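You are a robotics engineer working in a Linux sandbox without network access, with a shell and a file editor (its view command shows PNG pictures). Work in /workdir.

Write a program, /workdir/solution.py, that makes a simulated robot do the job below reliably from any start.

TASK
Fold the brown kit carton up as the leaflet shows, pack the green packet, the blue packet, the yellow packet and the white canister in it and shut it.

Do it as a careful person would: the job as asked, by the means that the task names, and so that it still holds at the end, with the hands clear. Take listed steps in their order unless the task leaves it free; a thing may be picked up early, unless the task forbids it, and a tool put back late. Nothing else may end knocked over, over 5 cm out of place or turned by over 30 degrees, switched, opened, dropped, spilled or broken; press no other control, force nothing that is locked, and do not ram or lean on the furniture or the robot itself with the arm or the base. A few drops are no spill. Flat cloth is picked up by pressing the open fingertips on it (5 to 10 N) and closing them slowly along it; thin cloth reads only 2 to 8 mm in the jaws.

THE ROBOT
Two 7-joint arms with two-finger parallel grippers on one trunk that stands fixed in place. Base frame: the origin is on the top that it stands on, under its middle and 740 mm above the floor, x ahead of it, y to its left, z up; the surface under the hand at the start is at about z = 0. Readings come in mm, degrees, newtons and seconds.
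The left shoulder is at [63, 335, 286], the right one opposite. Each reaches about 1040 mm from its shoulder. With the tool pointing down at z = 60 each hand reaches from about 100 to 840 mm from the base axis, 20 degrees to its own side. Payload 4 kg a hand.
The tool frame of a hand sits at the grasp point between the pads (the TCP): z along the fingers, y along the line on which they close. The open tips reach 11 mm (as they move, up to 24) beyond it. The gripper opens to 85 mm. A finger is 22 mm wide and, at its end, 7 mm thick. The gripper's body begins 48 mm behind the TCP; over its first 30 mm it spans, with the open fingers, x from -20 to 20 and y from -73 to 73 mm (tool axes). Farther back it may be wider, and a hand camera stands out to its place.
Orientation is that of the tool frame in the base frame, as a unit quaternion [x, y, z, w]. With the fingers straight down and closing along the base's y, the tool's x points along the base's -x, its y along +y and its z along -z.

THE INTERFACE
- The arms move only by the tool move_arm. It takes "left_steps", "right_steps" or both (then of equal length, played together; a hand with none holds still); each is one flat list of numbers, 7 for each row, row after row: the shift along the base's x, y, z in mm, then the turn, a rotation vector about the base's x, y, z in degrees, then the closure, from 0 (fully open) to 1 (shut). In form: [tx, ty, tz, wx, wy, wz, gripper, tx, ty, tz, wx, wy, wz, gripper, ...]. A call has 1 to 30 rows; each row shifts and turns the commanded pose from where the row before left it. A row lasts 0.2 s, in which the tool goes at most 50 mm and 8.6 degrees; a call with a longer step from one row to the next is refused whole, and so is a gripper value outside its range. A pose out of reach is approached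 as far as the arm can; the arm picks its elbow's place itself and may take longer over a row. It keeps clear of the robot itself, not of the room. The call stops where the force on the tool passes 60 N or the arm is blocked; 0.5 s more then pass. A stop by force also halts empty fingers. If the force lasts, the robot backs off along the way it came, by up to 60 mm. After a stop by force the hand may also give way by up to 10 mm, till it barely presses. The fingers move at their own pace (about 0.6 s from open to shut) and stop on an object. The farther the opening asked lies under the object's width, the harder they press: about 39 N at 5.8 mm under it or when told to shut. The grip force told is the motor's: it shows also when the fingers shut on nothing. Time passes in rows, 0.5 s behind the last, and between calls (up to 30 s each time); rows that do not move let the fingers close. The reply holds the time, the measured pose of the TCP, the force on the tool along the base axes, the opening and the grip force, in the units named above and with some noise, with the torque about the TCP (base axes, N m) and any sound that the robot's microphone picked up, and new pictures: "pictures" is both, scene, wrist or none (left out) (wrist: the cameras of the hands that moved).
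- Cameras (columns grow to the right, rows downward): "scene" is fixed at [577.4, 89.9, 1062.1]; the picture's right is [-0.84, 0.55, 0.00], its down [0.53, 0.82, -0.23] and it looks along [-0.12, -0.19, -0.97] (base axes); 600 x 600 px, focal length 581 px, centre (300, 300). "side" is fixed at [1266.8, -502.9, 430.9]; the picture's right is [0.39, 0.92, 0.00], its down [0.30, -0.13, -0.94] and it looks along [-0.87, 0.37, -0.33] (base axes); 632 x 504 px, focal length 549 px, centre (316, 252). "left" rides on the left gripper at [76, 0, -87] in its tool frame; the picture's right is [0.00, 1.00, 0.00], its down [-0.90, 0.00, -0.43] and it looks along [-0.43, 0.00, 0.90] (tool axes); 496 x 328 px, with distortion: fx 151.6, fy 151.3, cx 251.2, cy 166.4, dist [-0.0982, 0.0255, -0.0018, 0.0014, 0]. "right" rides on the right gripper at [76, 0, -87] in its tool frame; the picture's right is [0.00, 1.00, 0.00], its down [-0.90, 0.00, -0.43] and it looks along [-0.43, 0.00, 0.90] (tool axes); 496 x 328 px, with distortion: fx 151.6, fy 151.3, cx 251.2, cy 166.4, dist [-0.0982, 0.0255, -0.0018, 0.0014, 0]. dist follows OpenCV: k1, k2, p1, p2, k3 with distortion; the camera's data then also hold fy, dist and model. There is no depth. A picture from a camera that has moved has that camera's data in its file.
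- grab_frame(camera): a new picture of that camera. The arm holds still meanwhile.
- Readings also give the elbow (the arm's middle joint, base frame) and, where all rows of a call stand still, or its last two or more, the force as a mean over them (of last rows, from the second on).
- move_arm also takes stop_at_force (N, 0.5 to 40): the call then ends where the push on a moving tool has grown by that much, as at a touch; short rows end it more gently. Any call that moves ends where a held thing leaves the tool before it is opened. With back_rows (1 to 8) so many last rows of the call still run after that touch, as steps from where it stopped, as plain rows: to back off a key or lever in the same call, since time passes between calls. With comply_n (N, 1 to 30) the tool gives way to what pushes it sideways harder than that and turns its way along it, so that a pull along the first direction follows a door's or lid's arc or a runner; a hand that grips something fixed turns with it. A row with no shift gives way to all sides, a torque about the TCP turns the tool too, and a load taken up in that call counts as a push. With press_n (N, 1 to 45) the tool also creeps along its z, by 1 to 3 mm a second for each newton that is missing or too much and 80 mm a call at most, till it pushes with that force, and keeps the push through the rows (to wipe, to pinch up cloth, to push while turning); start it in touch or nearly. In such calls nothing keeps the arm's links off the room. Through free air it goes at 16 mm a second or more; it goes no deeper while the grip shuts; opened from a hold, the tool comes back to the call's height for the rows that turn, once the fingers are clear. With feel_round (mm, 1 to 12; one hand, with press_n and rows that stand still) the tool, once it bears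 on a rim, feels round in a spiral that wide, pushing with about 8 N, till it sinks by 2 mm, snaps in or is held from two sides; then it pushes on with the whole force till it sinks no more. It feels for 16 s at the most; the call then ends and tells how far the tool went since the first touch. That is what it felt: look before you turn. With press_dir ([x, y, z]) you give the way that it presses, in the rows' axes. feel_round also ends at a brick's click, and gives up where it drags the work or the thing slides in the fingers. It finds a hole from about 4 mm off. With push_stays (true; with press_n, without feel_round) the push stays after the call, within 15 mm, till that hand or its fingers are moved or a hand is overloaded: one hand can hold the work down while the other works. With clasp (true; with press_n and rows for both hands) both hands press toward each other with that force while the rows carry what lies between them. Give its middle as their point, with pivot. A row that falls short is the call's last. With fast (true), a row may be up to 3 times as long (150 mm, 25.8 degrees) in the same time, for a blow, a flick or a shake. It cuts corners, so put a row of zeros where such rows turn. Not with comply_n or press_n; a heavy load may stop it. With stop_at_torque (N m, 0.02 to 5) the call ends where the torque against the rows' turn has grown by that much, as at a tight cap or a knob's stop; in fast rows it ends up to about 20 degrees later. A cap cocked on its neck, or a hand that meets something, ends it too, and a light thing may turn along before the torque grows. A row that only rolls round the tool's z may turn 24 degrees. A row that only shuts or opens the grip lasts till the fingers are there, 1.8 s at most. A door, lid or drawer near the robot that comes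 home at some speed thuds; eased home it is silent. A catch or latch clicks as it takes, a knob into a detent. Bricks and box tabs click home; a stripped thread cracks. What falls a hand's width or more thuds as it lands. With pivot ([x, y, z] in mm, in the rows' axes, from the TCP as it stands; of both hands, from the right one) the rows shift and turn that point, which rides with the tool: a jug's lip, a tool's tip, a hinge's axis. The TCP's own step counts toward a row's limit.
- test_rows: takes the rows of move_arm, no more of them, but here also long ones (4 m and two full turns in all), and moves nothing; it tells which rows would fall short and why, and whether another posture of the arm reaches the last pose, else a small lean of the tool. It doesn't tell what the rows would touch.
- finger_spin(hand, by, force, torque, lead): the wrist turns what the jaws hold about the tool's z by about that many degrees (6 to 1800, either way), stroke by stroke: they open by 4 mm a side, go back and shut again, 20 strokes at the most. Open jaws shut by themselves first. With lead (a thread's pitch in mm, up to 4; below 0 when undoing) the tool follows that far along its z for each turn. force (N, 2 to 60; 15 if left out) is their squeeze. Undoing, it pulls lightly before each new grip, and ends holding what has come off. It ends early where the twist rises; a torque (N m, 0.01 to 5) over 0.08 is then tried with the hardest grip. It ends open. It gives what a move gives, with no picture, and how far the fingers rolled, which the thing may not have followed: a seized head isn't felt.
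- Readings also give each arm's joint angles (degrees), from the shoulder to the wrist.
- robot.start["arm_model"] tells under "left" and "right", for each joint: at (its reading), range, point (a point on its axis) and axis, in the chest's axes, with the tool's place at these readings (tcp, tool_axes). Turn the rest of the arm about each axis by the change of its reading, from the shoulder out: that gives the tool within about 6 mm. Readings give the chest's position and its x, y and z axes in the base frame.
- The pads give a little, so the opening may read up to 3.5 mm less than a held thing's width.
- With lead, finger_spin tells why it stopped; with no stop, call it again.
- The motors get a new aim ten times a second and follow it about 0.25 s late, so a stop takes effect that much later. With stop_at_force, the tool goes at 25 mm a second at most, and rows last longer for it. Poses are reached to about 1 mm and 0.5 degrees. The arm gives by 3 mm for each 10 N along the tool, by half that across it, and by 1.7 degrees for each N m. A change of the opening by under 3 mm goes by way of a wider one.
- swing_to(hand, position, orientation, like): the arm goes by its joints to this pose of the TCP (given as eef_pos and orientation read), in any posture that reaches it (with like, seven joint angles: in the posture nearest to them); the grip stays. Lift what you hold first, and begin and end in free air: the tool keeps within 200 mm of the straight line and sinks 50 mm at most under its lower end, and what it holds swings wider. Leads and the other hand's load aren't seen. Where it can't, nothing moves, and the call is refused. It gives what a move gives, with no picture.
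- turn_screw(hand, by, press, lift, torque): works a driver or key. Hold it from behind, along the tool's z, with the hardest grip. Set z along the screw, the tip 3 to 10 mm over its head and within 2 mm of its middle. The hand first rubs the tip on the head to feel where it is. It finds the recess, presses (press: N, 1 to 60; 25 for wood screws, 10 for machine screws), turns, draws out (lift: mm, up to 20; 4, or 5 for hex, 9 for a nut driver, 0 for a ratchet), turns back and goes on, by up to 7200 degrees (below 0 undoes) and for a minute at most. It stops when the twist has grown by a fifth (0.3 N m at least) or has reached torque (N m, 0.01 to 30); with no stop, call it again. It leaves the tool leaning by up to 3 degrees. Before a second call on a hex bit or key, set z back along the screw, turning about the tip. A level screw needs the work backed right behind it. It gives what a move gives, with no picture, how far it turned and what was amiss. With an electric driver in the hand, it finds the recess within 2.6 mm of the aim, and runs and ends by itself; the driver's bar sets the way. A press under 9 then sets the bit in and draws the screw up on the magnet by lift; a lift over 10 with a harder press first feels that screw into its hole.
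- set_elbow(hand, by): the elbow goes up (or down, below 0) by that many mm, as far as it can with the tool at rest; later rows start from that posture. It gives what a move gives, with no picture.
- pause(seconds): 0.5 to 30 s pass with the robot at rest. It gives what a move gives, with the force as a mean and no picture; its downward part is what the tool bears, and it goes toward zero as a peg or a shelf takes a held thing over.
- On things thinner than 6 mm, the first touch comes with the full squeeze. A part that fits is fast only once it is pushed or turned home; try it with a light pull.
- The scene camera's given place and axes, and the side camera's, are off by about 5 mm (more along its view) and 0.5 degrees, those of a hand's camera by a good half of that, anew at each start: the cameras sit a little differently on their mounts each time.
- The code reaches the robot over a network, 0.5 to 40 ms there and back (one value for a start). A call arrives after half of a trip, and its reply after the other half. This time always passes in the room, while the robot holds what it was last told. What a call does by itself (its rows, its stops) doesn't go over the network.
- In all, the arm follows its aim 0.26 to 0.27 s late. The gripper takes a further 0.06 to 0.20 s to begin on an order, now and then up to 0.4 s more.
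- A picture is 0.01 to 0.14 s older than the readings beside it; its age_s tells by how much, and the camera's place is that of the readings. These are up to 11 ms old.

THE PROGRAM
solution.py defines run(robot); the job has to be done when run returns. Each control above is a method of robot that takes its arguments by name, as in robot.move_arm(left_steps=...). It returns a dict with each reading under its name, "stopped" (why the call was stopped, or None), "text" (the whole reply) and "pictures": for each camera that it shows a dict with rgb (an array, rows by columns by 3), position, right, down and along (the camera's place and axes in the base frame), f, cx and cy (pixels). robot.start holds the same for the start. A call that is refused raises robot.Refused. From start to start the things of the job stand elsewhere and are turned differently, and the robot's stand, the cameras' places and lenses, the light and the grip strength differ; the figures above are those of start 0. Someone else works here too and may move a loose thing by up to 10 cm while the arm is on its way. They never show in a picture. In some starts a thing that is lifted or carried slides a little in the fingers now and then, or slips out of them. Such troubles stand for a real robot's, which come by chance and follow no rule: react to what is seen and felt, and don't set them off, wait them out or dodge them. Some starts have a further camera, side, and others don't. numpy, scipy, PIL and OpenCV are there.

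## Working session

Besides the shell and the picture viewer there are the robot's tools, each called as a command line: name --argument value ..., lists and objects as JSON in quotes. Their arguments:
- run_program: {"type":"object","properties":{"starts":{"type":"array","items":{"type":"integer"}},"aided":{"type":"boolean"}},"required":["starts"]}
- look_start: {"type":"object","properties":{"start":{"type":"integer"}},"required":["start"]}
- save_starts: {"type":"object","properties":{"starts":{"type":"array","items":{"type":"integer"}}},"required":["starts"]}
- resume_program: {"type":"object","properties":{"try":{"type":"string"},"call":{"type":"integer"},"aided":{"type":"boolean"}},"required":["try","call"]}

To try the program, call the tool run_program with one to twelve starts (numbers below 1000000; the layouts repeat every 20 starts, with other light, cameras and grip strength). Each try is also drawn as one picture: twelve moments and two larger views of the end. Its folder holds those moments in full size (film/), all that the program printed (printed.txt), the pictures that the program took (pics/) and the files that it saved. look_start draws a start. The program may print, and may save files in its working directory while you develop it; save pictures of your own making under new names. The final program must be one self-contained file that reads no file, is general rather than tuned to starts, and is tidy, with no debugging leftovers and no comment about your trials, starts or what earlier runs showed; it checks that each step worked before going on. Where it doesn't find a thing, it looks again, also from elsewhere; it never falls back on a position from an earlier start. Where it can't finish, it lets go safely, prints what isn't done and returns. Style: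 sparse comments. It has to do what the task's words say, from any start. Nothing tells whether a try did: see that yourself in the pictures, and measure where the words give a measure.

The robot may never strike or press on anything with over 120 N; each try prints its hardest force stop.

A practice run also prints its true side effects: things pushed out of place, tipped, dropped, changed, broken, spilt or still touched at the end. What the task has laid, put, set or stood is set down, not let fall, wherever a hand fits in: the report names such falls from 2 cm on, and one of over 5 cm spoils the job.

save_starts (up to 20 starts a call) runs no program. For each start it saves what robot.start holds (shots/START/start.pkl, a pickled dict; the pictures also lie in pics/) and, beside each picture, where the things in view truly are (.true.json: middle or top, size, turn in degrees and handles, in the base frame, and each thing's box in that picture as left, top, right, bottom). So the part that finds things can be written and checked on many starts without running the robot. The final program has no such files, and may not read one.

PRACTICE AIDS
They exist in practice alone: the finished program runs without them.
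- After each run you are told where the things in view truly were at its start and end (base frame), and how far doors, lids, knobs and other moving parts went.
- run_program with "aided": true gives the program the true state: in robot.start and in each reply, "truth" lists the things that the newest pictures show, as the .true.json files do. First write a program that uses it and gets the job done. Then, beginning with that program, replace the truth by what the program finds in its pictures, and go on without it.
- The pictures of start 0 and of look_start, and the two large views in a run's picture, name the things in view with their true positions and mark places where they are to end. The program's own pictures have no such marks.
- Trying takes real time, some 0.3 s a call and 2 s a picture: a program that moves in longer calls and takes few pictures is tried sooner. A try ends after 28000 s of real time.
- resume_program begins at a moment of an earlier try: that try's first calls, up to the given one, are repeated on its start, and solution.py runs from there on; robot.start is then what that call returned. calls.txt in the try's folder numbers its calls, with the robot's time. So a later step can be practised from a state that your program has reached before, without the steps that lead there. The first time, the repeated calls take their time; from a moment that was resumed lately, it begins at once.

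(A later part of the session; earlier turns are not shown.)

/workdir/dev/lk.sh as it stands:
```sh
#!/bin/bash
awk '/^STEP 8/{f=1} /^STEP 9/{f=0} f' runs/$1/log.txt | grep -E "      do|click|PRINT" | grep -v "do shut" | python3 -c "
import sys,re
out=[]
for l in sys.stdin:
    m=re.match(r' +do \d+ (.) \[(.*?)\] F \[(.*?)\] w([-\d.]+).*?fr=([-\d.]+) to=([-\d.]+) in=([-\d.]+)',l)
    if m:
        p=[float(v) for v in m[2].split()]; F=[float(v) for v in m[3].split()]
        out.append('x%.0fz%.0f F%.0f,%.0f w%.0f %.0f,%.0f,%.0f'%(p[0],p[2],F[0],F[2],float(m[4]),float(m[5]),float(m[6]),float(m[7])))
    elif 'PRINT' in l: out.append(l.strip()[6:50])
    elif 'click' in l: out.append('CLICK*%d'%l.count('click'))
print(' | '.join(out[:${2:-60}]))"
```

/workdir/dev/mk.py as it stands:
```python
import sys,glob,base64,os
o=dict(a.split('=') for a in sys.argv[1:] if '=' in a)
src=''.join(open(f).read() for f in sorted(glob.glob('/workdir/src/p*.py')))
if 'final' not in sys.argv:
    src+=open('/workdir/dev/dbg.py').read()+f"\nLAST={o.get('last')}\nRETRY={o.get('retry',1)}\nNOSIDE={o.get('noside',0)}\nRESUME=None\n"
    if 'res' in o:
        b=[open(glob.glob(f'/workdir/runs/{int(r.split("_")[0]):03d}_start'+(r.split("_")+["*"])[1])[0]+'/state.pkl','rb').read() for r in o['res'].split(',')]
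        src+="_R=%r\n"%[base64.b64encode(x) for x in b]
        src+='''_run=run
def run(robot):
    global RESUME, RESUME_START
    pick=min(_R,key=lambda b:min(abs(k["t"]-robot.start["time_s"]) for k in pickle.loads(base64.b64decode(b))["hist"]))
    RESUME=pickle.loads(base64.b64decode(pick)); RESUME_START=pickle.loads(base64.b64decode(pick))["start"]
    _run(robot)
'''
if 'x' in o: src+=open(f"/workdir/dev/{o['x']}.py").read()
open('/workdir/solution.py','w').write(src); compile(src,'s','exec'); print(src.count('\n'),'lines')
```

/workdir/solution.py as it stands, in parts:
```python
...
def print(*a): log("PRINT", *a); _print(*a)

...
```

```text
END call 670 real 1625 fr=89 to=86 in=93 ba=87 li=93 fl=87 s+=89 w+=88 e++=90 e-+=89 s-=89 w-=88 e+-=90 e--=89

start 532: the program ran to its end; ended at 995 s after 535 calls; force stops 0; side effects: none; picture: runs/063_start532/film.png
truly, at the start (base frame, mm): brown kit carton middle [335.0, -37.0, 2.0], turned 104.0 degrees; green packet middle [568.0, -134.0, 9.0], turned 37.0 degrees; brown kit carton inside top [333.0, -37.0, 3.0], turned 104.0 degrees; blue packet middle [621.0, -289.0, 9.0], turned 44.0 degrees; yellow packet middle [241.0, 208.0, 9.0], turned 68.0 degrees; white canister middle [179.0, 245.0, 9.0], turned -37.0 degrees; brown kit carton right front ear middle [401.0, 100.0, 2.0], turned to -0.0 degrees (shut 90.0, open 0.0); brown kit carton right side middle [306.0, 76.0, 2.0], turned to 0.0 degrees (shut 90.0, open 0.0); brown kit carton left side middle [364.0, -149.0, 2.0], turned to 0.0 degrees (shut 90.0, open 0.0); brown kit carton left front ear middle [458.0, -125.0, 2.0], turned to -0.0 degrees (shut 90.0, open 0.0); brown kit carton wall top middle [455.0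, -6.0, 2.0], turned to -0.0 degrees (shut 90.0, open 0.0); brown kit carton inner wall middle [482.0, 1.0, 2.0], turned to -0.0 degrees (shut 90.0, open 0.0); brown kit carton front wall middle [428.0, -13.0, 2.0], turned to -0.0 degrees (shut 90.0, open 0.0); brown kit carton left back ear middle [271.0, -173.0, 2.0], turned to 0.0 degrees (shut 90.0, open 0.0); brown kit carton right back ear middle [214.0, 52.0, 2.0], turned to 0.0 degrees (shut 90.0, open 0.0); brown kit carton back wall middle [242.0, -61.0, 2.0], turned to -0.0 degrees (shut 90.0, open 0.0)
truly, at the end (base frame, mm): brown kit carton middle [341.0, -194.0, 2.0], turned -30.0 degrees; green packet middle [382.0, -179.0, 12.0], turned 60.0 degrees; brown kit carton inside top [342.0, -192.0, 3.0], turned -30.0 degrees; blue packet middle [330.0, -152.0, 12.0], turned 60.0 degrees; yellow packet middle [348.0, -234.0, 12.0], turned 60.0 degrees; white canister middle [302.0, -204.0, 12.0], turned -4.0 degrees; carton leaflet middle [450.0, -583.0, 133.0], turned 147.0 degrees; brown kit carton wall top middle [307.0, -253.0, 51.0], turned to 87.8 degrees (shut 90.0, open 0.0); brown kit carton right front ear middle [361.0, -284.0, 26.0], turned to 89.6 degrees (shut 90.0, open 0.0)
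truly, parts that move: brown kit carton right front ear turns from 90 (shut) to 0 (open) degrees: -0 at the start, -11.3 to 153 on the way, 89.6 at the end; brown kit carton right side turns from 90 (shut) to 0 (open) degrees: 0 at the start, 0 to 140 on the way, 89.3 at the end; brown kit carton left side turns from 90 (shut) to 0 (open) degrees: 0 at the start, 0 to 142.2 on the way, 89.2 at the end; brown kit carton left front ear turns from 90 (shut) to 0 (open) degrees: -0 at the start, -17.2 to 155.5 on the way, 89.6 at the end; brown kit carton wall top turns from 90 (shut) to 0 (open) degrees: -0 at the start, -0 to 97.2 on the way, 87.8 at the end; brown kit carton inner wall turns from 90 (shut) to 0 (open) degrees: -0 at the start, -0.8 to 107.7 on the way, 91.4 at the end; brown kit carton front wall turns from 90 (shut) to 0 (open) degrees: -0 at the start, -0 to 90.5 on the way, 89.4 at the end; brown kit carton left back ear turns from 90 (shut) to 0 (open) degrees: 0 at the start, -17.1 to 152.6 on the way, 89.4 at the end
END call 535 real 1371 fr=89 to=88 in=91 ba=88 li=93 fl=87 s+=89 w+=88 e++=90 e-+=89 s-=89 w-=86 e+-=90 e--=89

start 533: the program ran to its end; ended at 1200 s after 630 calls; force stops 0; side effects: none; picture: runs/063_start533/film.png
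truly, at the start (base frame, mm): brown kit carton middle [252.0, -54.0, 2.0], turned 138.0 degrees; green packet middle [448.0, -158.0, 9.0], turned 150.0 degrees; brown kit carton inside top [251.0, -55.0, 3.0], turned 138.0 degrees; blue packet middle [369.0, -232.0, 9.0], turned 8.0 degrees; yellow packet middle [150.0, 125.0, 9.0], turned -68.0 degrees; white canister middle [41.0, 124.0, 9.0], turned 159.0 degrees; brown kit carton inner wall middle [353.0, 58.0, 2.0], turned to -0.0 degrees (shut 90.0, open 0.0); brown kit carton wall top middle [335.0, 38.0, 2.0], turned to -0.0 degrees (shut 90.0, open 0.0); carton leaflet middle [294.0, -560.0, 133.0], turned 147.0 degrees; brown kit carton front wall middle [316.0, 17.0, 2.0], turned to -0.0 degrees (shut 90.0, open 0.0); brown kit carton right front ear middle [231.0, 96.0, 2.0], turned to -0.0 degrees (shut 90.0, open 0.0); brown kit carton left front ear middle [403.0, -60.0, 2.0], turned to -0.0 degrees (shut 90.0, open 0.0); brown kit carton right side middle [166.0, 24.0, 2.0], turned to 0.0 degrees (shut 90.0, open 0.0); brown kit carton left side middle [338.0, -132.0, 2.0], turned to 0.0 degrees (shut 90.0, open 0.0); brown kit carton left back ear middle [273.0, -203.0, 2.0], turned to 0.0 degrees (shut 90.0, open 0.0); brown kit carton back wall middle [187.0, -125.0, 2.0], turned to -0.0 degrees (shut 90.0, open 0.0)
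truly, at the end (base frame, mm): brown kit carton middle [295.0, -276.0, 2.0], turned -30.0 degrees; green packet middle [335.0, -261.0, 12.0], turned -120.0 degrees; brown kit carton inside top [296.0, -275.0, 3.0], turned -30.0 degrees; blue packet middle [283.0, -236.0, 12.0], turned 61.0 degrees; yellow packet middle [304.0, -317.0, 12.0], turned 60.0 degrees; white canister middle [252.0, -289.0, 12.0], turned -107.0 degrees; carton leaflet middle [294.0, -560.0, 133.0], turned 147.0 degrees; brown kit carton wall top middle [262.0, -336.0, 51.0], turned to 90.8 degrees (shut 90.0, open 0.0); brown kit carton right front ear middle [316.0, -366.0, 26.0], turned to 89.6 degrees (shut 90.0, open 0.0); brown kit carton front wall middle [260.0, -339.0, 26.0], turned to 89.4 degrees (shut 90.0, open 0.0); brown kit carton inner wall middle [264.0, -332.0, 26.0], turned to 88.4 degrees (shut 90.0, open 0.0); brown kit carton lid flap middle [266.0, -328.0, 28.0], turned to 86.0 degrees (shut 90.0, open 0.0); brown kit carton right lid wing middle [374.0, -315.0, 31.0], turned to 87.8 degrees (shut 90.0, open 0.0); brown kit carton right side middle [375.0, -321.0, 26.0], turned to 89.5 degrees (shut 90.0, open 0.0); brown kit carton lid middle [299.0, -270.0, 49.0], turned to 93.6 degrees (shut 90.0, open 0.0); brown kit carton left front ear middle [207.0, -305.0, 26.0], turned to 89.6 degrees (shut 90.0, open 0.0)
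truly, parts that move: brown kit carton inner wall turns from 90 (shut) to 0 (open) degrees: -0 at the start, -0.8 to 108 on the way, 88.4 at the end; brown kit carton wall top turns from 90 (shut) to 0 (open) degrees: -0 at the start, -0.1 to 95.3 on the way, 90.8 at the end; brown kit carton front wall turns from 90 (shut) to 0 (open) degrees: -0 at the start, -0 to 91.9 on the way, 89.4 at the end; brown kit carton right front ear turns from 90 (shut) to 0 (open) degrees: -0 at the start, -18.4 to 154 on the way, 89.6 at the end; brown kit carton left front ear turns from 90 (shut) to 0 (open) degrees: -0 at the start, -9 to 153.7 on the way, 89.6 at the end; brown kit carton right side turns from 90 (shut) to 0 (open) degrees: 0 at the start, 0 to 142.7 on the way, 89.5 at the end; brown kit carton left side turns from 90 (shut) to 0 (open) degrees: 0 at the start, 0 to 138.9 on the way, 89.6 at the end; brown kit carton left back ear turns from 90 (shut) to 0 (open) degrees: 0 at the start, -9 to 153.7 on the way, 89.4 at the end
Setback: injected before rock
END call 630 real 1659 fr=89 to=91 in=88 ba=88 li=94 fl=86 s+=90 w+=88 e++=90 e-+=89 s-=90 w-=87 e+-=90 e--=89

start 534: the program ran to its end; ended at 1091 s after 580 calls; force stops 0; side effects: none; picture: runs/063_start534/film.png
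truly, at the start (base frame, mm): brown kit carton middle [400.0, -47.0, 2.0], turned 136.0 degrees; green packet middle [517.0, -229.0, 9.0], turned -139.0 degrees; brown kit carton inside top [398.0, -48.0, 3.0], turned 136.0 degrees; blue packet middle [641.0, -100.0, 9.0], turned -75.0 degrees; yellow packet middle [206.0, 100.0, 9.0], turned -24.0 degrees; white canister middle [158.0, -12.0, 9.0], turned -52.0 degrees; carton leaflet middle [500.0, -474.0, 133.0], turned 147.0 degrees; brown kit carton right front ear middle [384.0, 103.0, 2.0], turned to -0.0 degrees (shut 90.0, open 0.0); brown kit carton right side middle [316.0, 33.0, 2.0], turned to 0.0 degrees (shut 90.0, open 0.0); brown kit carton left back ear middle [417.0, -197.0, 2.0], turned to 0.0 degrees (shut 90.0, open 0.0); brown kit carton front wall middle [466.0, 22.0, 2.0], turned to -0.0 degrees (shut 90.0, open 0.0); brown kit carton wall top middle [486.0, 42.0, 2.0], turned to -0.0 degrees (shut 90.0, open 0.0); brown kit carton left lid wing middle [344.0, -257.0, 2.0], turned to 0.0 degrees (shut 90.0, open 0.0); brown kit carton inner wall middle [505.0, 62.0, 2.0], turned to -0.0 degrees (shut 90.0, open 0.0); brown kit carton left side middle [483.0, -128.0, 2.0], turned to 0.0 degrees (shut 90.0, open 0.0); brown kit carton right back ear middle [250.0, -36.0, 2.0], turned to 0.0 degrees (shut 90.0, open 0.0)
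truly, at the end (base frame, mm): brown kit carton middle [375.0, -152.0, 2.0], turned -31.0 degrees; green packet middle [416.0, -138.0, 12.0], turned -121.0 degrees; brown kit carton inside top [376.0, -151.0, 3.0], turned -31.0 degrees; blue packet middle [365.0, -111.0, 12.0], turned -121.0 degrees; yellow packet middle [382.0, -193.0, 12.0], turned -121.0 degrees; white canister middle [334.0, -158.0, 12.0], turned -24.0 degrees; carton leaflet middle [500.0, -474.0, 133.0], turned 147.0 degrees
truly, parts that move: brown kit carton right front ear turns from 90 (shut) to 0 (open) degrees: -0 at the start, -14.6 to 152.3 on the way, 89.6 at the end; brown kit carton right side turns from 90 (shut) to 0 (open) degrees: 0 at the start, 0 to 141.6 on the way, 89.3 at the end; brown kit carton left back ear turns from 90 (shut) to 0 (open) degrees: 0 at the start, -10.3 to 152.9 on the way, 89.4 at the end; brown kit carton front wall turns from 90 (shut) to 0 (open) degrees: -0 at the start, -0 to 91.5 on the way, 89.4 at the end; brown kit carton wall top turns from 90 (shut) to 0 (open) degrees: -0 at the start, -0.2 to 88.8 on the way, 85 at the end; brown kit carton left lid wing turns from 90 (shut) to 0 (open) degrees: 0 at the start, 0 to 147.3 on the way, 85.9 at the end; brown kit carton inner wall turns from 90 (shut) to 0 (open) degrees: -0 at the start, -0.9 to 109.1 on the way, 94.2 at the end; brown kit carton left side turns from 90 (shut) to 0 (open) degrees: 0 at the start, 0 to 139.5 on the way, 89 at the end
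END call 580 real 1489 fr=89 to=85 in=94 ba=87 li=93 fl=87 s+=89 w+=88 e++=90 e-+=89 s-=89 w-=86 e+-=90 e--=89

start 535: the program ran to its end; ended at 1199 s after 650 calls; force stops 0; side effects: none; picture: runs/063_start535/film.png
truly, at the start (base frame, mm): brown kit carton middle [239.0, -58.0, 2.0], turned 114.0 degrees; green packet middle [384.0, -219.0, 9.0], turned 151.0 degrees; brown kit carton inside top [238.0, -59.0, 3.0], turned 114.0 degrees; blue packet middle [481.0, -187.0, 9.0], turned 171.0 degrees; yellow packet middle [72.0, 70.0, 9.0], turned -3.0 degrees; white canister middle [116.0, 140.0, 9.0], turned -48.0 degrees; carton leaflet middle [317.0, -525.0, 133.0], turned 135.0 degrees; brown kit carton inner wall middle [378.0, 3.0, 2.0], turned to -0.0 degrees (shut 90.0, open 0.0); brown kit carton left front ear middle [375.0, -125.0, 2.0], turned to -0.0 degrees (shut 90.0, open 0.0); brown kit carton wall top middle [353.0, -8.0, 2.0], turned to -0.0 degrees (shut 90.0, open 0.0); brown kit carton left side middle [287.0, -164.0, 2.0], turned to 0.0 degrees (shut 90.0, open 0.0); brown kit carton front wall middle [327.0, -19.0, 2.0], turned to -0.0 degrees (shut 90.0, open 0.0); brown kit carton right front ear middle [281.0, 87.0, 2.0], turned to -0.0 degrees (shut 90.0, open 0.0); brown kit carton left back ear middle [199.0, -203.0, 2.0], turned to 0.0 degrees (shut 90.0, open 0.0)
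truly, at the end (base frame, mm): brown kit carton middle [302.0, -232.0, 2.0], turned -29.0 degrees; green packet middle [343.0, -220.0, 12.0], turned -119.0 degrees; brown kit carton inside top [303.0, -231.0, 3.0], turned -29.0 degrees; blue packet middle [289.0, -191.0, 12.0], turned -119.0 degrees; yellow packet middle [312.0, -267.0, 12.0], turned 61.0 degrees; white canister middle [260.0, -242.0, 12.0], turned -48.0 degrees; carton leaflet middle [317.0, -525.0, 133.0], turned 135.0 degrees; brown kit carton wall top middle [269.0, -292.0, 51.0], turned to 88.0 degrees (shut 90.0, open 0.0); brown kit carton right front ear middle [323.0, -323.0, 26.0], turned to 89.6 degrees (shut 90.0, open 0.0); brown kit carton front wall middle [267.0, -295.0, 26.0], turned to 89.4 degrees (shut 90.0, open 0.0); brown kit carton inner wall middle [270.0, -289.0, 27.0], turned to 91.1 degrees (shut 90.0, open 0.0); brown kit carton lid flap middle [273.0, -285.0, 28.0], turned to 86.2 degrees (shut 90.0, open 0.0); brown kit carton right lid wing middle [381.0, -271.0, 31.0], turned to 87.8 degrees (shut 90.0, open 0.0); brown kit carton right side middle [382.0, -277.0, 26.0], turned to 89.4 degrees (shut 90.0, open 0.0)
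truly, parts that move: brown kit carton inner wall turns from 90 (shut) to 0 (open) degrees: -0 at the start, -0.4 to 107.8 on the way, 91.1 at the end; brown kit carton left front ear turns from 90 (shut) to 0 (open) degrees: -0 at the start, -12.5 to 153.3 on the way, 89.6 at the end; brown kit carton wall top turns from 90 (shut) to 0 (open) degrees: -0 at the start, -0.1 to 97.4 on the way, 88 at the end; brown kit carton left side turns from 90 (shut) to 0 (open) degrees: 0 at the start, 0 to 140.6 on the way, 89.2 at the end; brown kit carton front wall turns from 90 (shut) to 0 (open) degrees: -0 at the start, -0 to 91 on the way, 89.4 at the end; brown kit carton right front ear turns from 90 (shut) to 0 (open) degrees: -0 at the start, -21.5 to 152.7 on the way, 89.6 at the end; brown kit carton left back ear turns from 90 (shut) to 0 (open) degrees: 0 at the start, -12.5 to 155.1 on the way, 89.4 at the end; brown kit carton right side turns from 90 (shut) to 0 (open) degrees: 0 at the start, 0 to 143.8 on the way, 89.4 at the end
END call 650 real 1592 fr=89 to=88 in=91 ba=88 li=94 fl=86 s+=89 w+=88 e++=90 e-+=89 s-=89 w-=87 e+-=90 e--=89

start 536: the program ran to its end; ended at 1359 s after 716 calls; force stops 0; side effects: none; picture: runs/063_start536/film.png
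truly, at the start (base frame, mm): brown kit carton middle [303.0, -81.0, 2.0], turned 99.0 degrees; green packet middle [385.0, -257.0, 9.0], turned 14.0 degrees; brown kit carton inside top [301.0, -82.0, 3.0], turned 99.0 degrees; blue packet middle [534.0, -268.0, 9.0], turned -32.0 degrees; yellow packet middle [206.0, 107.0, 9.0], turned 170.0 degrees; white canister middle [39.0, 81.0, 9.0], turned -114.0 degrees; carton leaflet middle [377.0, -514.0, 133.0], turned 146.0 degrees; brown kit carton left front ear middle [417.0, -181.0, 2.0], turned to -0.0 degrees (shut 90.0, open 0.0); brown kit carton left side middle [321.0, -196.0, 2.0], turned to 0.0 degrees (shut 90.0, open 0.0); brown kit carton inner wall middle [452.0, -58.0, 2.0], turned to -0.0 degrees (shut 90.0, open 0.0); brown kit carton wall top middle [425.0, -62.0, 2.0], turned to -0.0 degrees (shut 90.0, open 0.0); brown kit carton front wall middle [398.0, -66.0, 2.0], turned to -0.0 degrees (shut 90.0, open 0.0); brown kit carton left back ear middle [226.0, -211.0, 2.0], turned to 0.0 degrees (shut 90.0, open 0.0); brown kit carton right front ear middle [381.0, 49.0, 2.0], turned to -0.0 degrees (shut 90.0, open 0.0); brown kit carton right side middle [285.0, 34.0, 2.0], turned to 0.0 degrees (shut 90.0, open 0.0); brown kit carton back wall middle [208.0, -96.0, 2.0], turned to -0.0 degrees (shut 90.0, open 0.0)
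truly, at the end (base frame, mm): brown kit carton middle [338.0, -196.0, 2.0], turned -29.0 degrees; green packet middle [376.0, -179.0, 12.0], turned 61.0 degrees; brown kit carton inside top [339.0, -194.0, 3.0], turned -29.0 degrees; blue packet middle [325.0, -154.0, 12.0], turned 60.0 degrees; yellow packet middle [346.0, -236.0, 12.0], turned 60.0 degrees; white canister middle [300.0, -204.0, 12.0], turned -114.0 degrees; carton leaflet middle [377.0, -514.0, 133.0], turned 146.0 degrees; brown kit carton wall top middle [304.0, -255.0, 51.0], turned to 85.3 degrees (shut 90.0, open 0.0); brown kit carton right front ear middle [359.0, -286.0, 26.0], turned to 89.6 degrees (shut 90.0, open 0.0)
truly, parts that move: brown kit carton left front ear turns from 90 (shut) to 0 (open) degrees: -0 at the start, -14.3 to 155.7 on the way, 89.6 at the end; brown kit carton left side turns from 90 (shut) to 0 (open) degrees: 0 at the start, 0 to 141.4 on the way, 89.1 at the end; brown kit carton inner wall turns from 90 (shut) to 0 (open) degrees: -0 at the start, -0.6 to 114.2 on the way, 93.8 at the end; brown kit carton wall top turns from 90 (shut) to 0 (open) degrees: -0 at the start, -1 to 97.1 on the way, 85.3 at the end; brown kit carton front wall turns from 90 (shut) to 0 (open) degrees: -0 at the start, -0 to 91.8 on the way, 89.4 at the end; brown kit carton left back ear turns from 90 (shut) to 0 (open) degrees: 0 at the start, -14.3 to 151.6 on the way, 89.4 at the end; brown kit carton right front ear turns from 90 (shut) to 0 (open) degrees: -0 at the start, -14.4 to 153.6 on the way, 89.6 at the end; brown kit carton right side turns from 90 (shut) to 0 (open) degrees: 0 at the start, 0 to 141.5 on the way, 89.3 at the end
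Setback: injected before rock
Setback: the inner wall sticks
Setback: the tabs did not click home
Setback: the tabs did not click home
END call 716 real 1759 fr=89 to=85 in=94 ba=87 li=93 fl=87 s+=89 w+=88 e++=90 e-+=89 s-=89 w-=85 e+-=90 e--=89

start 537: the program ran to its end; ended at 1312 s after 766 calls; force stops 0; side effects: none; picture: runs/063_start537/film.png
truly, at the start (base frame, mm): brown kit carton middle [269.0, -285.0, 2.0], turned 93.0 degrees; green packet middle [212.0, -477.0, 9.0], turned -148.0 degrees; brown kit carton inside top [267.0, -285.0, 3.0], turned 93.0 degrees; blue packet middle [299.0, -514.0, 9.0], turned 91.0 degrees; yellow packet middle [242.0, 63.0, 9.0], turned -104.0 degrees; white canister middle [232.0, -64.0, 9.0], turned -151.0 degrees; brown kit carton left front ear middle [372.0, -396.0, 2.0], turned to -0.0 degrees (shut 90.0, open 0.0); brown kit carton left side middle [274.0, -401.0, 2.0], turned to 0.0 degrees (shut 90.0, open 0.0); brown kit carton right front ear middle [361.0, -164.0, 2.0], turned to -0.0 degrees (shut 90.0, open 0.0); brown kit carton left back ear middle [179.0, -405.0, 2.0], turned to 0.0 degrees (shut 90.0, open 0.0); brown kit carton inner wall middle [420.0, -278.0, 2.0], turned to -0.0 degrees (shut 90.0, open 0.0); brown kit carton wall top middle [393.0, -279.0, 2.0], turned to -0.0 degrees (shut 90.0, open 0.0); brown kit carton front wall middle [365.0, -280.0, 2.0], turned to -0.0 degrees (shut 90.0, open 0.0); brown kit carton right side middle [264.0, -169.0, 2.0], turned to 0.0 degrees (shut 90.0, open 0.0)
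truly, at the end (base frame, mm): brown kit carton inside top [263.0, -317.0, 3.0], turned -34.0 degrees; brown kit carton wall top middle [223.0, -375.0, 51.0], turned to 88.3 degrees (shut 90.0, open 0.0); brown kit carton right side middle [337.0, -370.0, 26.0], turned to 89.3 degrees (shut 90.0, open 0.0); brown kit carton front wall middle [221.0, -378.0, 26.0], turned to 89.4 degrees (shut 90.0, open 0.0); brown kit carton lid flap middle [228.0, -369.0, 29.0], turned to 87.1 degrees (shut 90.0, open 0.0); brown kit carton inner wall middle [225.0, -372.0, 27.0], turned to 90.9 degrees (shut 90.0, open 0.0); brown kit carton lid middle [265.0, -313.0, 50.0], turned to 92.7 degrees (shut 90.0, open 0.0); brown kit carton back wall middle [303.0, -259.0, 26.0], turned to 88.1 degrees (shut 90.0, open 0.0)
truly, parts that move: brown kit carton left front ear turns from 90 (shut) to 0 (open) degrees: -0 at the start, -12.3 to 152.2 on the way, 89.6 at the end; brown kit carton left side turns from 90 (shut) to 0 (open) degrees: 0 at the start, 0 to 140.4 on the way, 89.2 at the end; brown kit carton right front ear turns from 90 (shut) to 0 (open) degrees: -0 at the start, -13.3 to 153.5 on the way, 89.6 at the end; brown kit carton left back ear turns from 90 (shut) to 0 (open) degrees: 0 at the start, -12.2 to 152.6 on the way, 89.5 at the end; brown kit carton inner wall turns from 90 (shut) to 0 (open) degrees: -0 at the start, -0.6 to 109.7 on the way, 90.9 at the end; brown kit carton wall top turns from 90 (shut) to 0 (open) degrees: -0 at the start, -1 to 97.5 on the way, 88.3 at the end; brown kit carton front wall turns from 90 (shut) to 0 (open) degrees: -0 at the start, -0 to 92.4 on the way, 89.4 at the end; brown kit carton right side turns from 90 (shut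) to 0 (open) degrees: 0 at the start, 0 to 140.8 on the way, 89.3 at the end
Setback: a finger came down on something beside the green packet
Setback: injected in tuck
END call 766 real 1763 fr=89 to=88 in=91 ba=88 li=93 fl=87 s+=89 w+=88 e++=90 e-+=90 s-=89 w-=88 e+-=90 e--=90

start 538: the program ran to its end; ended at 1117 s after 661 calls; force stops 0; side effects: none; picture: runs/063_start538/film.png
truly, at the start (base frame, mm): brown kit carton middle [407.0, -48.0, 2.0], turned 129.0 degrees; green packet middle [557.0, -217.0, 9.0], turned 176.0 degrees; brown kit carton inside top [405.0, -49.0, 3.0], turned 129.0 degrees; blue packet middle [603.0, -136.0, 9.0], turned -126.0 degrees; yellow packet middle [189.0, 29.0, 9.0], turned -33.0 degrees; white canister middle [191.0, 183.0, 9.0], turned 89.0 degrees; carton leaflet middle [439.0, -549.0, 133.0], turned 152.0 degrees; brown kit carton right front ear middle [410.0, 104.0, 2.0], turned to -0.0 degrees (shut 90.0, open 0.0); brown kit carton left back ear middle [405.0, -198.0, 2.0], turned to 0.0 degrees (shut 90.0, open 0.0); brown kit carton inner wall middle [525.0, 48.0, 2.0], turned to -0.0 degrees (shut 90.0, open 0.0); brown kit carton wall top middle [503.0, 30.0, 2.0], turned to -0.0 degrees (shut 90.0, open 0.0); brown kit carton left lid wing middle [325.0, -249.0, 2.0], turned to 0.0 degrees (shut 90.0, open 0.0); brown kit carton left side middle [480.0, -138.0, 2.0], turned to 0.0 degrees (shut 90.0, open 0.0); brown kit carton front wall middle [482.0, 13.0, 2.0], turned to -0.0 degrees (shut 90.0, open 0.0); brown kit carton right side middle [334.0, 43.0, 2.0], turned to 0.0 degrees (shut 90.0, open 0.0); brown kit carton left front ear middle [555.0, -77.0, 2.0],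 turned to -0.0 degrees (shut 90.0, open 0.0)
truly, at the end (base frame, mm): carton leaflet middle [439.0, -549.0, 133.0], turned 152.0 degrees; brown kit carton wall top middle [338.0, -255.0, 51.0], turned to 89.3 degrees (shut 90.0, open 0.0)
truly, parts that move: brown kit carton right front ear turns from 90 (shut) to 0 (open) degrees: -0 at the start, -14.7 to 154 on the way, 89.6 at the end; brown kit carton left back ear turns from 90 (shut) to 0 (open) degrees: 0 at the start, -11.2 to 152.6 on the way, 89.4 at the end; brown kit carton inner wall turns from 90 (shut) to 0 (open) degrees: -0 at the start, -1.6 to 109.7 on the way, 89.9 at the end; brown kit carton wall top turns from 90 (shut) to 0 (open) degrees: -0 at the start, -0 to 97.8 on the way, 89.3 at the end; brown kit carton left lid wing turns from 90 (shut) to 0 (open) degrees: 0 at the start, 0 to 147 on the way, 87.8 at the end; brown kit carton left side turns from 90 (shut) to 0 (open) degrees: 0 at the start, 0 to 140 on the way, 89.3 at the end; brown kit carton front wall turns from 90 (shut) to 0 (open) degrees: -0 at the start, -0 to 90.6 on the way, 89.4 at the end; brown kit carton right side turns from 90 (shut) to 0 (open) degrees: 0 at the start, 0 to 141.6 on the way, 89.3 at the end
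Setback: injected before rock
Setback: the jaws did not get the blue packet alone
END call 661 real 1554 fr=89 to=89 in=90 ba=87 li=93 fl=86 s+=89 w+=88 e++=90 e-+=89 s-=89 w-=88 e+-=90 e--=89

start 539: the program ran to its end; ended at 1137 s after 617 calls; force stops 0; side effects: none; picture: runs/063_start539/film.png
truly, at the start (base frame, mm): brown kit carton middle [243.0, 40.0, 2.0], turned 99.0 degrees; green packet middle [574.0, -141.0, 9.0], turned 48.0 degrees; brown kit carton inside top [242.0, 40.0, 3.0], turned 99.0 degrees; blue packet middle [429.0, -265.0, 9.0], turned 14.0 degrees; yellow packet middle [131.0, 224.0, 9.0], turned -128.0 degrees; white canister middle [207.0, 295.0, 9.0], turned -145.0 degrees; brown kit carton right front ear middle [322.0, 169.0, 2.0], turned to -0.0 degrees (shut 90.0, open 0.0); brown kit carton left front ear middle [357.0, -60.0, 2.0], turned to -0.0 degrees (shut 90.0, open 0.0); brown kit carton inner wall middle [393.0, 63.0, 2.0], turned to -0.0 degrees (shut 90.0, open 0.0); brown kit carton wall top middle [366.0, 59.0, 2.0], turned to -0.0 degrees (shut 90.0, open 0.0); brown kit carton right side middle [226.0, 155.0, 2.0], turned to 0.0 degrees (shut 90.0, open 0.0); brown kit carton left side middle [261.0, -75.0, 2.0], turned to 0.0 degrees (shut 90.0, open 0.0); brown kit carton front wall middle [339.0, 54.0, 2.0], turned to -0.0 degrees (shut 90.0, open 0.0); brown kit carton left back ear middle [166.0, -89.0, 2.0], turned to 0.0 degrees (shut 90.0, open 0.0); brown kit carton right back ear middle [131.0, 140.0, 2.0], turned to 0.0 degrees (shut 90.0, open 0.0); carton leaflet middle [363.0, -499.0, 133.0], turned 147.0 degrees
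truly, at the end (base frame, mm): brown kit carton middle [339.0, -189.0, 2.0], turned -30.0 degrees; green packet middle [380.0, -175.0, 12.0], turned 60.0 degrees; brown kit carton inside top [340.0, -187.0, 3.0], turned -30.0 degrees; blue packet middle [328.0, -146.0, 12.0], turned 60.0 degrees; yellow packet middle [348.0, -229.0, 12.0], turned -120.0 degrees; white canister middle [299.0, -198.0, 12.0], turned -86.0 degrees; carton leaflet middle [363.0, -499.0, 133.0], turned 147.0 degrees; brown kit carton wall top middle [304.0, -248.0, 51.0], turned to 89.0 degrees (shut 90.0, open 0.0); brown kit carton right front ear middle [358.0, -279.0, 26.0], turned to 89.6 degrees (shut 90.0, open 0.0)
truly, parts that move: brown kit carton right front ear turns from 90 (shut) to 0 (open) degrees: -0 at the start, -14.5 to 152.5 on the way, 89.6 at the end; brown kit carton left front ear turns from 90 (shut) to 0 (open) degrees: -0 at the start, -14.7 to 152.9 on the way, 89.6 at the end; brown kit carton inner wall turns from 90 (shut) to 0 (open) degrees: -0 at the start, -1.1 to 103 on the way, 90.1 at the end; brown kit carton wall top turns from 90 (shut) to 0 (open) degrees: -0 at the start, -0.1 to 97.5 on the way, 89 at the end; brown kit carton right side turns from 90 (shut) to 0 (open) degrees: 0 at the start, 0 to 141.5 on the way, 89.4 at the end; brown kit carton left side turns from 90 (shut) to 0 (open) degrees: 0 at the start, 0 to 141.6 on the way, 89.3 at the end; brown kit carton front wall turns from 90 (shut) to 0 (open) degrees: -0 at the start, -0 to 91.6 on the way, 89.4 at the end; brown kit carton left back ear turns from 90 (shut) to 0 (open) degrees: 0 at the start, -14.7 to 154.3 on the way, 89.4 at the end
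Setback: injected before rock
END call 617 real 1553 fr=89 to=89 in=90 ba=87 li=93 fl=86 s+=89 w+=88 e++=90 e-+=89 s-=89 w-=86 e+-=90 e--=89
```

```bash
cd /workdir; awk '/^STEP 8/{f=1} /^STEP 9/{f=0} f' runs/063_start536/log.txt | sed -E 's/q3.*q6 [0-9-]+//; s/oF \[[^]]*\]//' | cut -c1-150; for s in 520 523 524 530 532 533 534 535 537 538 539; do echo $s $(dev/lk.sh 063_start$s | tr '|' '\n' | tail -4 | tr '\n' '|'); done
```

```text
STEP 8 call 240 t=514 real=683 locking the front wall
  244 523s look a0.93 [395.   2.  10.] err [0.7 0.3 0.4] fr=44/51 to=44/30 e-+=94/88
      do 245 r [-26.7  -0.1   6. ] F [-8. -5. 40.] w0.2  fr=50.5 to=30.5 in=1.4 [-1. -0.  1.]
  252 537s look a0.90 [395.   3.  10.] err [-0.4 -0.1  0.4]
  engage right left Press F [-7. -6. 41.]
      do 253 l [180.6  -0.6  57.2] F [-0.  0.  1.] w66.0   fr=50.5 to=30.5 in=1.4 [0. 0. 1.]
      do 255 l [56.5 -0.5 50.4] F [2. 0. 2.] w47.3   fr=91.5 to=62.4 in=8.7 [0. 0. 1.]
      do 257 l [61.1 -1.2 13.3] F [-1.  1.  4.] w24.9   fr=90.2 to=97.1 in=60.0 [0. 0. 1.]
PRINT Setback: injected before rock
  268 566s look a0.96 [394.   2.  10.] err [ 0.1 -1.1  0.1] fr=52/52 to=67/53 in=12/29 e-+=87/88
    things g:1/3 b:1/1 y:1/5 w:0/-0
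  272 579s look a0.93 [394.   4.  10.] err [0.3 0.6 0.2] e--=88/85
      do 273 r [-27.4   6.5   5.9] F [-6. -7. 38.] w0.2  fr=51.8 to=53.3 in=29.2 [-0. -1.  1.]
  280 593s look a0.98 [394.   3.  10.] err [-1.  -0.3  0.1] e++=90/89
  engage right left Press F [-6. -8. 37.]
      do 281 l [180.8   0.3  58.7] F [0. 1. 0.] w66.1   fr=51.8 to=53.3 in=29.2 [1. 0. 1.]
      do 283 l [61.6  0.1 52.9] F [ 7. -2.  4.] w54.8   fr=72.5 to=38.1 in=38.5 [1. 1. 1.]
      do 285 l [66.7 -0.4 26.6] F [ 1.  4. 22.] w49.2   fr=70.1 to=38.0 in=83.8 [1. 1. 1.]
      do 287 l [64.9 -0.5 18. ] F [-4.  0.  4.] w46.4   fr=74.1 to=17.9 in=104.9 [1. 1. 1.]
      do 289 l [66.4 -0.7 17.3] F [-1. -2.  4.] w46.6   fr=72.2 to=18.6 in=103.4 [1. 1. 1.]
      do 291 l [67.5 -0.3 17.2] F [ 2. -3.  2.] w47.9   fr=70.6 to=19.1 in=102.3 [1. 1. 1.]
      do 293 l [67.4  0.1 17.3] F [ 0. -4.  2.] w47.3   fr=71.2 to=19.8 in=101.9 [1. 2. 1.]
      do 295 l [67.6  0.2 17.3] F [ 1. -3.  4.] w47.3   fr=71.2 to=20.2 in=101.6 [2. 2. 1.]
      do 297 l [67.8  0.3 17.5] F [-1. -3.  1.] w47.3   fr=71.2 to=20.3 in=101.5 [2. 2. 1.]
PRINT Setback: the inner wall sticks
  309 647s look a0.95 [396.   3.  10.] err [ 0.3 -1.1  0.1] to=70/36 in=19/59
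    things g:1/3 b:0/-1 y:1/1 w:1/-0
  313 658s look a0.94 [395.   2.  10.] err [-0.  -1.6  0.3]
      do 314 r [-27.1  -6.6   6.1] F [-8. -6. 35.] w0.2  fr=51.9 to=35.5 in=59.4 [0. 2. 1.]
  321 668s look a0.96 [396.   4.  10.] err [0.7 0.2 0.2]
  engage right left Press F [-5. -6. 36.]
      do 322 l [181.6  -0.9  56.1] F [-1.  1. -0.] w66.2   fr=51.9 to=35.5 in=59.4 [-1. -0.  1.]
      do 324 l [61.3 -0.1 49.8] F [ 7. -1.  0.] w51.5   fr=71.9 to=13.5 in=80.8 [-1. -0.  1.]
  ! 326 move_arm ['stopped in row 14 (left hand): the held thing left the tool; the commanded pose is now the measured one']
      do 327 l [61.7  0.  10.9] F [-0.  1.  1.] w22.9   fr=89.0 to=58.3 in=104.8 [-2. -0.  1.]
      do 329 l [67.5  0.5 12.1] F [-3. -2. -4.] w9.8   fr=90.4 to=65.6 in=114.2 [-0.  1.  1.]
      do 332 l [67.8 -0.1  8.9] F [-3. -1.  0.] w9.2   fr=90.0 to=68.5 in=111.5 [-0.  1.  1.]
      do 335 l [68.7 -0.4 70.9] F [-0. -1. -0.] w40.6   fr=52.1 to=41.1 in=64.5 [-0.  1.  1.]
      do 337 l [66.2 -1.1 51.1] F [-3.  3. 21.] w0.0   fr=49.3 to=46.1 in=76.8 [-0.  1.  1.]
      do 339 l [66.  -0.6 51.1] F [-6.  8. 32.] w0.0   fr=48.1 to=46.7 in=76.6 [-0.  1.  1.]
PRINT Setback: the tabs did not click home
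  349 714s look a0.98 [394.   4.  10.] err [-0.8 -1.2 -0.1] fr=48/48 to=54/41 in=50/64
    things g:1/2 b:1/-0 y:1/1 w:1/-0
  353 725s look a0.96 [395.   5.  10.] err [-0.2 -0.1  0. ] to=40/41 in=61/64
      do 354 r [-25.4  -0.4   6.2] F [-5. -6. 37.] w0.2  fr=48.1 to=41.1 in=64.4 [0. 0. 1.]
  361 738s look a0.97 [395.   5.  10.] err [ 0.3 -0.3 -0. ] to=36/41 e--=92/85
  engage right left Press F [-3. -6. 36.]
      do 362 l [180.1   0.1  55.8] F [1. 0. 1.] w66.4   fr=48.1 to=41.1 in=64.4 [-0.  0.  1.]
      do 364 l [55.8  0.4 48.4] F [ 1.  0. -0.] w46.8   fr=82.7 to=40.9 in=64.3 [-0.  0.  1.]
  ! 366 move_arm ['stopped in row 14 (left hand): the held thing left the tool; the commanded pose is now the measured one']
      do 367 l [62.3  0.4 12.5] F [2. 2. 0.] w21.8   fr=90.1 to=62.2 in=100.2 [-0.  0.  1.]
      do 369 l [68.3 -0.3 13.1] F [ 2.  2. -1.] w9.4   fr=90.5 to=67.3 in=112.6 [-0.  0.  1.]
      do 372 l [68.6 -1.2  9.8] F [-0.  2.  2.] w9.1   fr=90.0 to=69.4 in=110.7 [-0.  1.  1.]
      do 375 l [68.2 -1.8 69.8] F [-0.  0.  0.] w40.6   fr=52.1 to=41.1 in=64.6 [-0.  1.  1.]
      do 377 l [66.3 -1.  51.3] F [-3.  5. 20.] w0.0   fr=49.6 to=46.6 in=76.3 [1. 1. 1.]
      do 379 l [65.9 -1.7 51.2] F [-6.  8. 34.] w0.0   fr=48.6 to=44.9 in=78.4 [1. 1. 1.]
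PRINT Setback: the tabs did not click home
  389 788s look a0.99 [395.   4.  10.] err [-0.3 -0.6 -0.3] to=51/41 in=53/65 e-+=89/88 e--=88/85
    things g:1/3 b:1/-0 y:1/1 w:1/-0
  393 800s look a0.94 [395.   6.  10.] err [ 0.1  1.  -0.1] to=39/41 in=57/65
      do 394 r [-28.4   6.3   5.9] F [-7. -5. 39.] w0.2  fr=48.5 to=41.1 in=64.6 [ 0. -0.  1.]
  401 811s look a0.99 [395.   6.  10.] err [ 0.   0.2 -0.1]
  engage right left Press F [-6. -7. 38.]
      do 402 l [180.2   0.5  57.1] F [0. 0. 0.] w66.5   fr=48.5 to=41.1 in=64.6 [-0. -0.  1.]
      do 404 l [56.4 -0.2 47.5] F [ 1.  0. -1.] w45.9   fr=84.1 to=40.9 in=64.5 [ 1. -0.  1.]
      do 406 l [63.7 -0.8 16.8] F [2. 1. 9.] w22.8   fr=89.3 to=53.6 in=106.3 [ 1. -0.  1.]
      do 408 l [69.4 -0.2 13.5] F [ 0. -3.  1.] w9.8   fr=90.5 to=67.8 in=112.1 [ 1. -0.  1.]
      do 411 l [69.6 -0.6  9.1] F [-0. -1.  2.] w9.2   fr=89.9 to=71.6 in=108.5 [1. 1. 1.]
      do 414 l [68.   0.3 68.1] F [ 1. -1.  1.] w40.6   fr=89.8 to=71.4 in=107.3 [1. 1. 1.]
  ! 416 move_arm ['heard: click, click']
      do 416 l [66.5 -1.2 51.7] F [-4.  5. 23.] w0.1   fr=89.4 to=81.3 in=97.8 [1. 1. 1.]
      do 418 l [65.8 -0.4 51. ] F [-6.  6. 31.] w0.1   fr=89.4 to=90.2 in=88.9 [1. 1. 1.]
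  428 856s look a0.97 [395.   5.  10.] err [-1.1  0.2 -0.3] fr=90/89 to=90/90 in=90/89 s+=89/89 e-+=95/88 s-=89/89
    things g:1/3 b:1/0 y:1/1 w:1/-0
520 x70z11 F1,6 w9 90,80,101 | x66z69 F1,0 w40 90,80,99 | x65z51 F-4,22 w0 89,86,93 | x65z50 F-5,29 w0 89,92,87|
523 x69z7 F2,0 w10 90,81,100 | x67z70 F-0,0 w40 90,81,98 | x65z51 F-2,22 w0 90,89,90 | x64z49 F-4,29 w0 89,92,87|
524 x68z9 F1,0 w9 90,81,100 | x65z69 F-0,-0 w40 90,80,99 | x64z52 F-1,21 w0 89,84,95 | x65z51 F-2,29 w0 89,92,88|
530 CLICK*2 | x65z52 F4,18 w0 91,80,99 | x65z52 F5,24 w0 91,83,96 | x64z51 F8,34 w0 91,90,89|
532 x68z71 F0,0 w40 90,79,100 | CLICK*2 | x67z52 F-3,23 w0 89,83,96 | x66z51 F-6,31 w0 89,91,88|
533 x67z70 F-0,1 w40 90,75,104 | CLICK*2 | x65z52 F-0,21 w0 90,87,92 | x64z50 F-1,32 w0 90,94,85|
534 x68z69 F0,0 w40 90,79,100 | CLICK*2 | x66z52 F-2,20 w0 90,81,98 | x65z51 F-2,28 w0 90,88,91|
535 x69z16 F2,9 w10 90,81,100 | x69z71 F0,-0 w40 90,81,98 | x64z51 F-3,20 w0 89,85,94 | x65z51 F-5,31 w0 89,92,87|
537 x68z6 F-3,-5 w9 90,81,99 | x68z69 F-0,-0 w40 90,81,98 | x67z52 F-6,24 w0 89,86,93 | x65z51 F-9,36 w0 89,92,87|
538 x70z9 F1,1 w10 90,81,100 | x68z69 F0,-0 w40 90,81,98 | x65z52 F-2,20 w0 89,87,92 | x65z51 F-3,29 w0 89,92,87|
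539 x69z70 F-0,-0 w40 90,79,100 | CLICK*2 | x65z52 F-4,22 w0 89,86,93 | x66z51 F-8,32 w0 89,92,87|
```

```bash
cd /workdir && python3 dev/mk.py final && wc -l solution.py && awk 'length>120' solution.py | head && grep -n "x_fail\|noside\|truth\|open(\|log.txt" solution.py | head; python3 -c "import ast;ast.parse(open('solution.py').read());print('ok')"
```

```text
1938 lines
1938 solution.py
ok
```

```bash
cd /workdir && cat dev/mk.py && wc -l src/*.py && ls
```

```text
import sys,glob,base64,os
o=dict(a.split('=') for a in sys.argv[1:] if '=' in a)
src=''.join(open(f).read() for f in sorted(glob.glob('/workdir/src/p*.py')))
if 'final' not in sys.argv:
    src+=open('/workdir/dev/dbg.py').read()+f"\nLAST={o.get('last')}\nRETRY={o.get('retry',1)}\nNOSIDE={o.get('noside',0)}\nRESUME=None\n"
    if 'res' in o:
        b=[open(glob.glob(f'/workdir/runs/{int(r.split("_")[0]):03d}_start'+(r.split("_")+["*"])[1])[0]+'/state.pkl','rb').read() for r in o['res'].split(',')]
        src+="_R=%r\n"%[base64.b64encode(x) for x in b]
        src+='''_run=run
def run(robot):
    global RESUME, RESUME_START
    pick=min(_R,key=lambda b:min(abs(k["t"]-robot.start["time_s"]) for k in pickle.loads(base64.b64decode(b))["hist"]))
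    RESUME=pickle.loads(base64.b64decode(pick)); RESUME_START=pickle.loads(base64.b64decode(pick))["start"]
    _run(robot)
'''
if 'x' in o: src+=open(f"/workdir/dev/{o['x']}.py").read()
open('/workdir/solution.py','w').write(src); compile(src,'s','exec'); print(src.count('\n'),'lines')
  184 src/p1_geo.py
  192 src/p2_arm.py
  373 src/p3_see.py
  275 src/p4_paths.py
  179 src/p5_move.py
  735 src/p6_job.py
 1938 total
dev
pics
runs
shots
solution.py
src
src_053
start0
tmp
```

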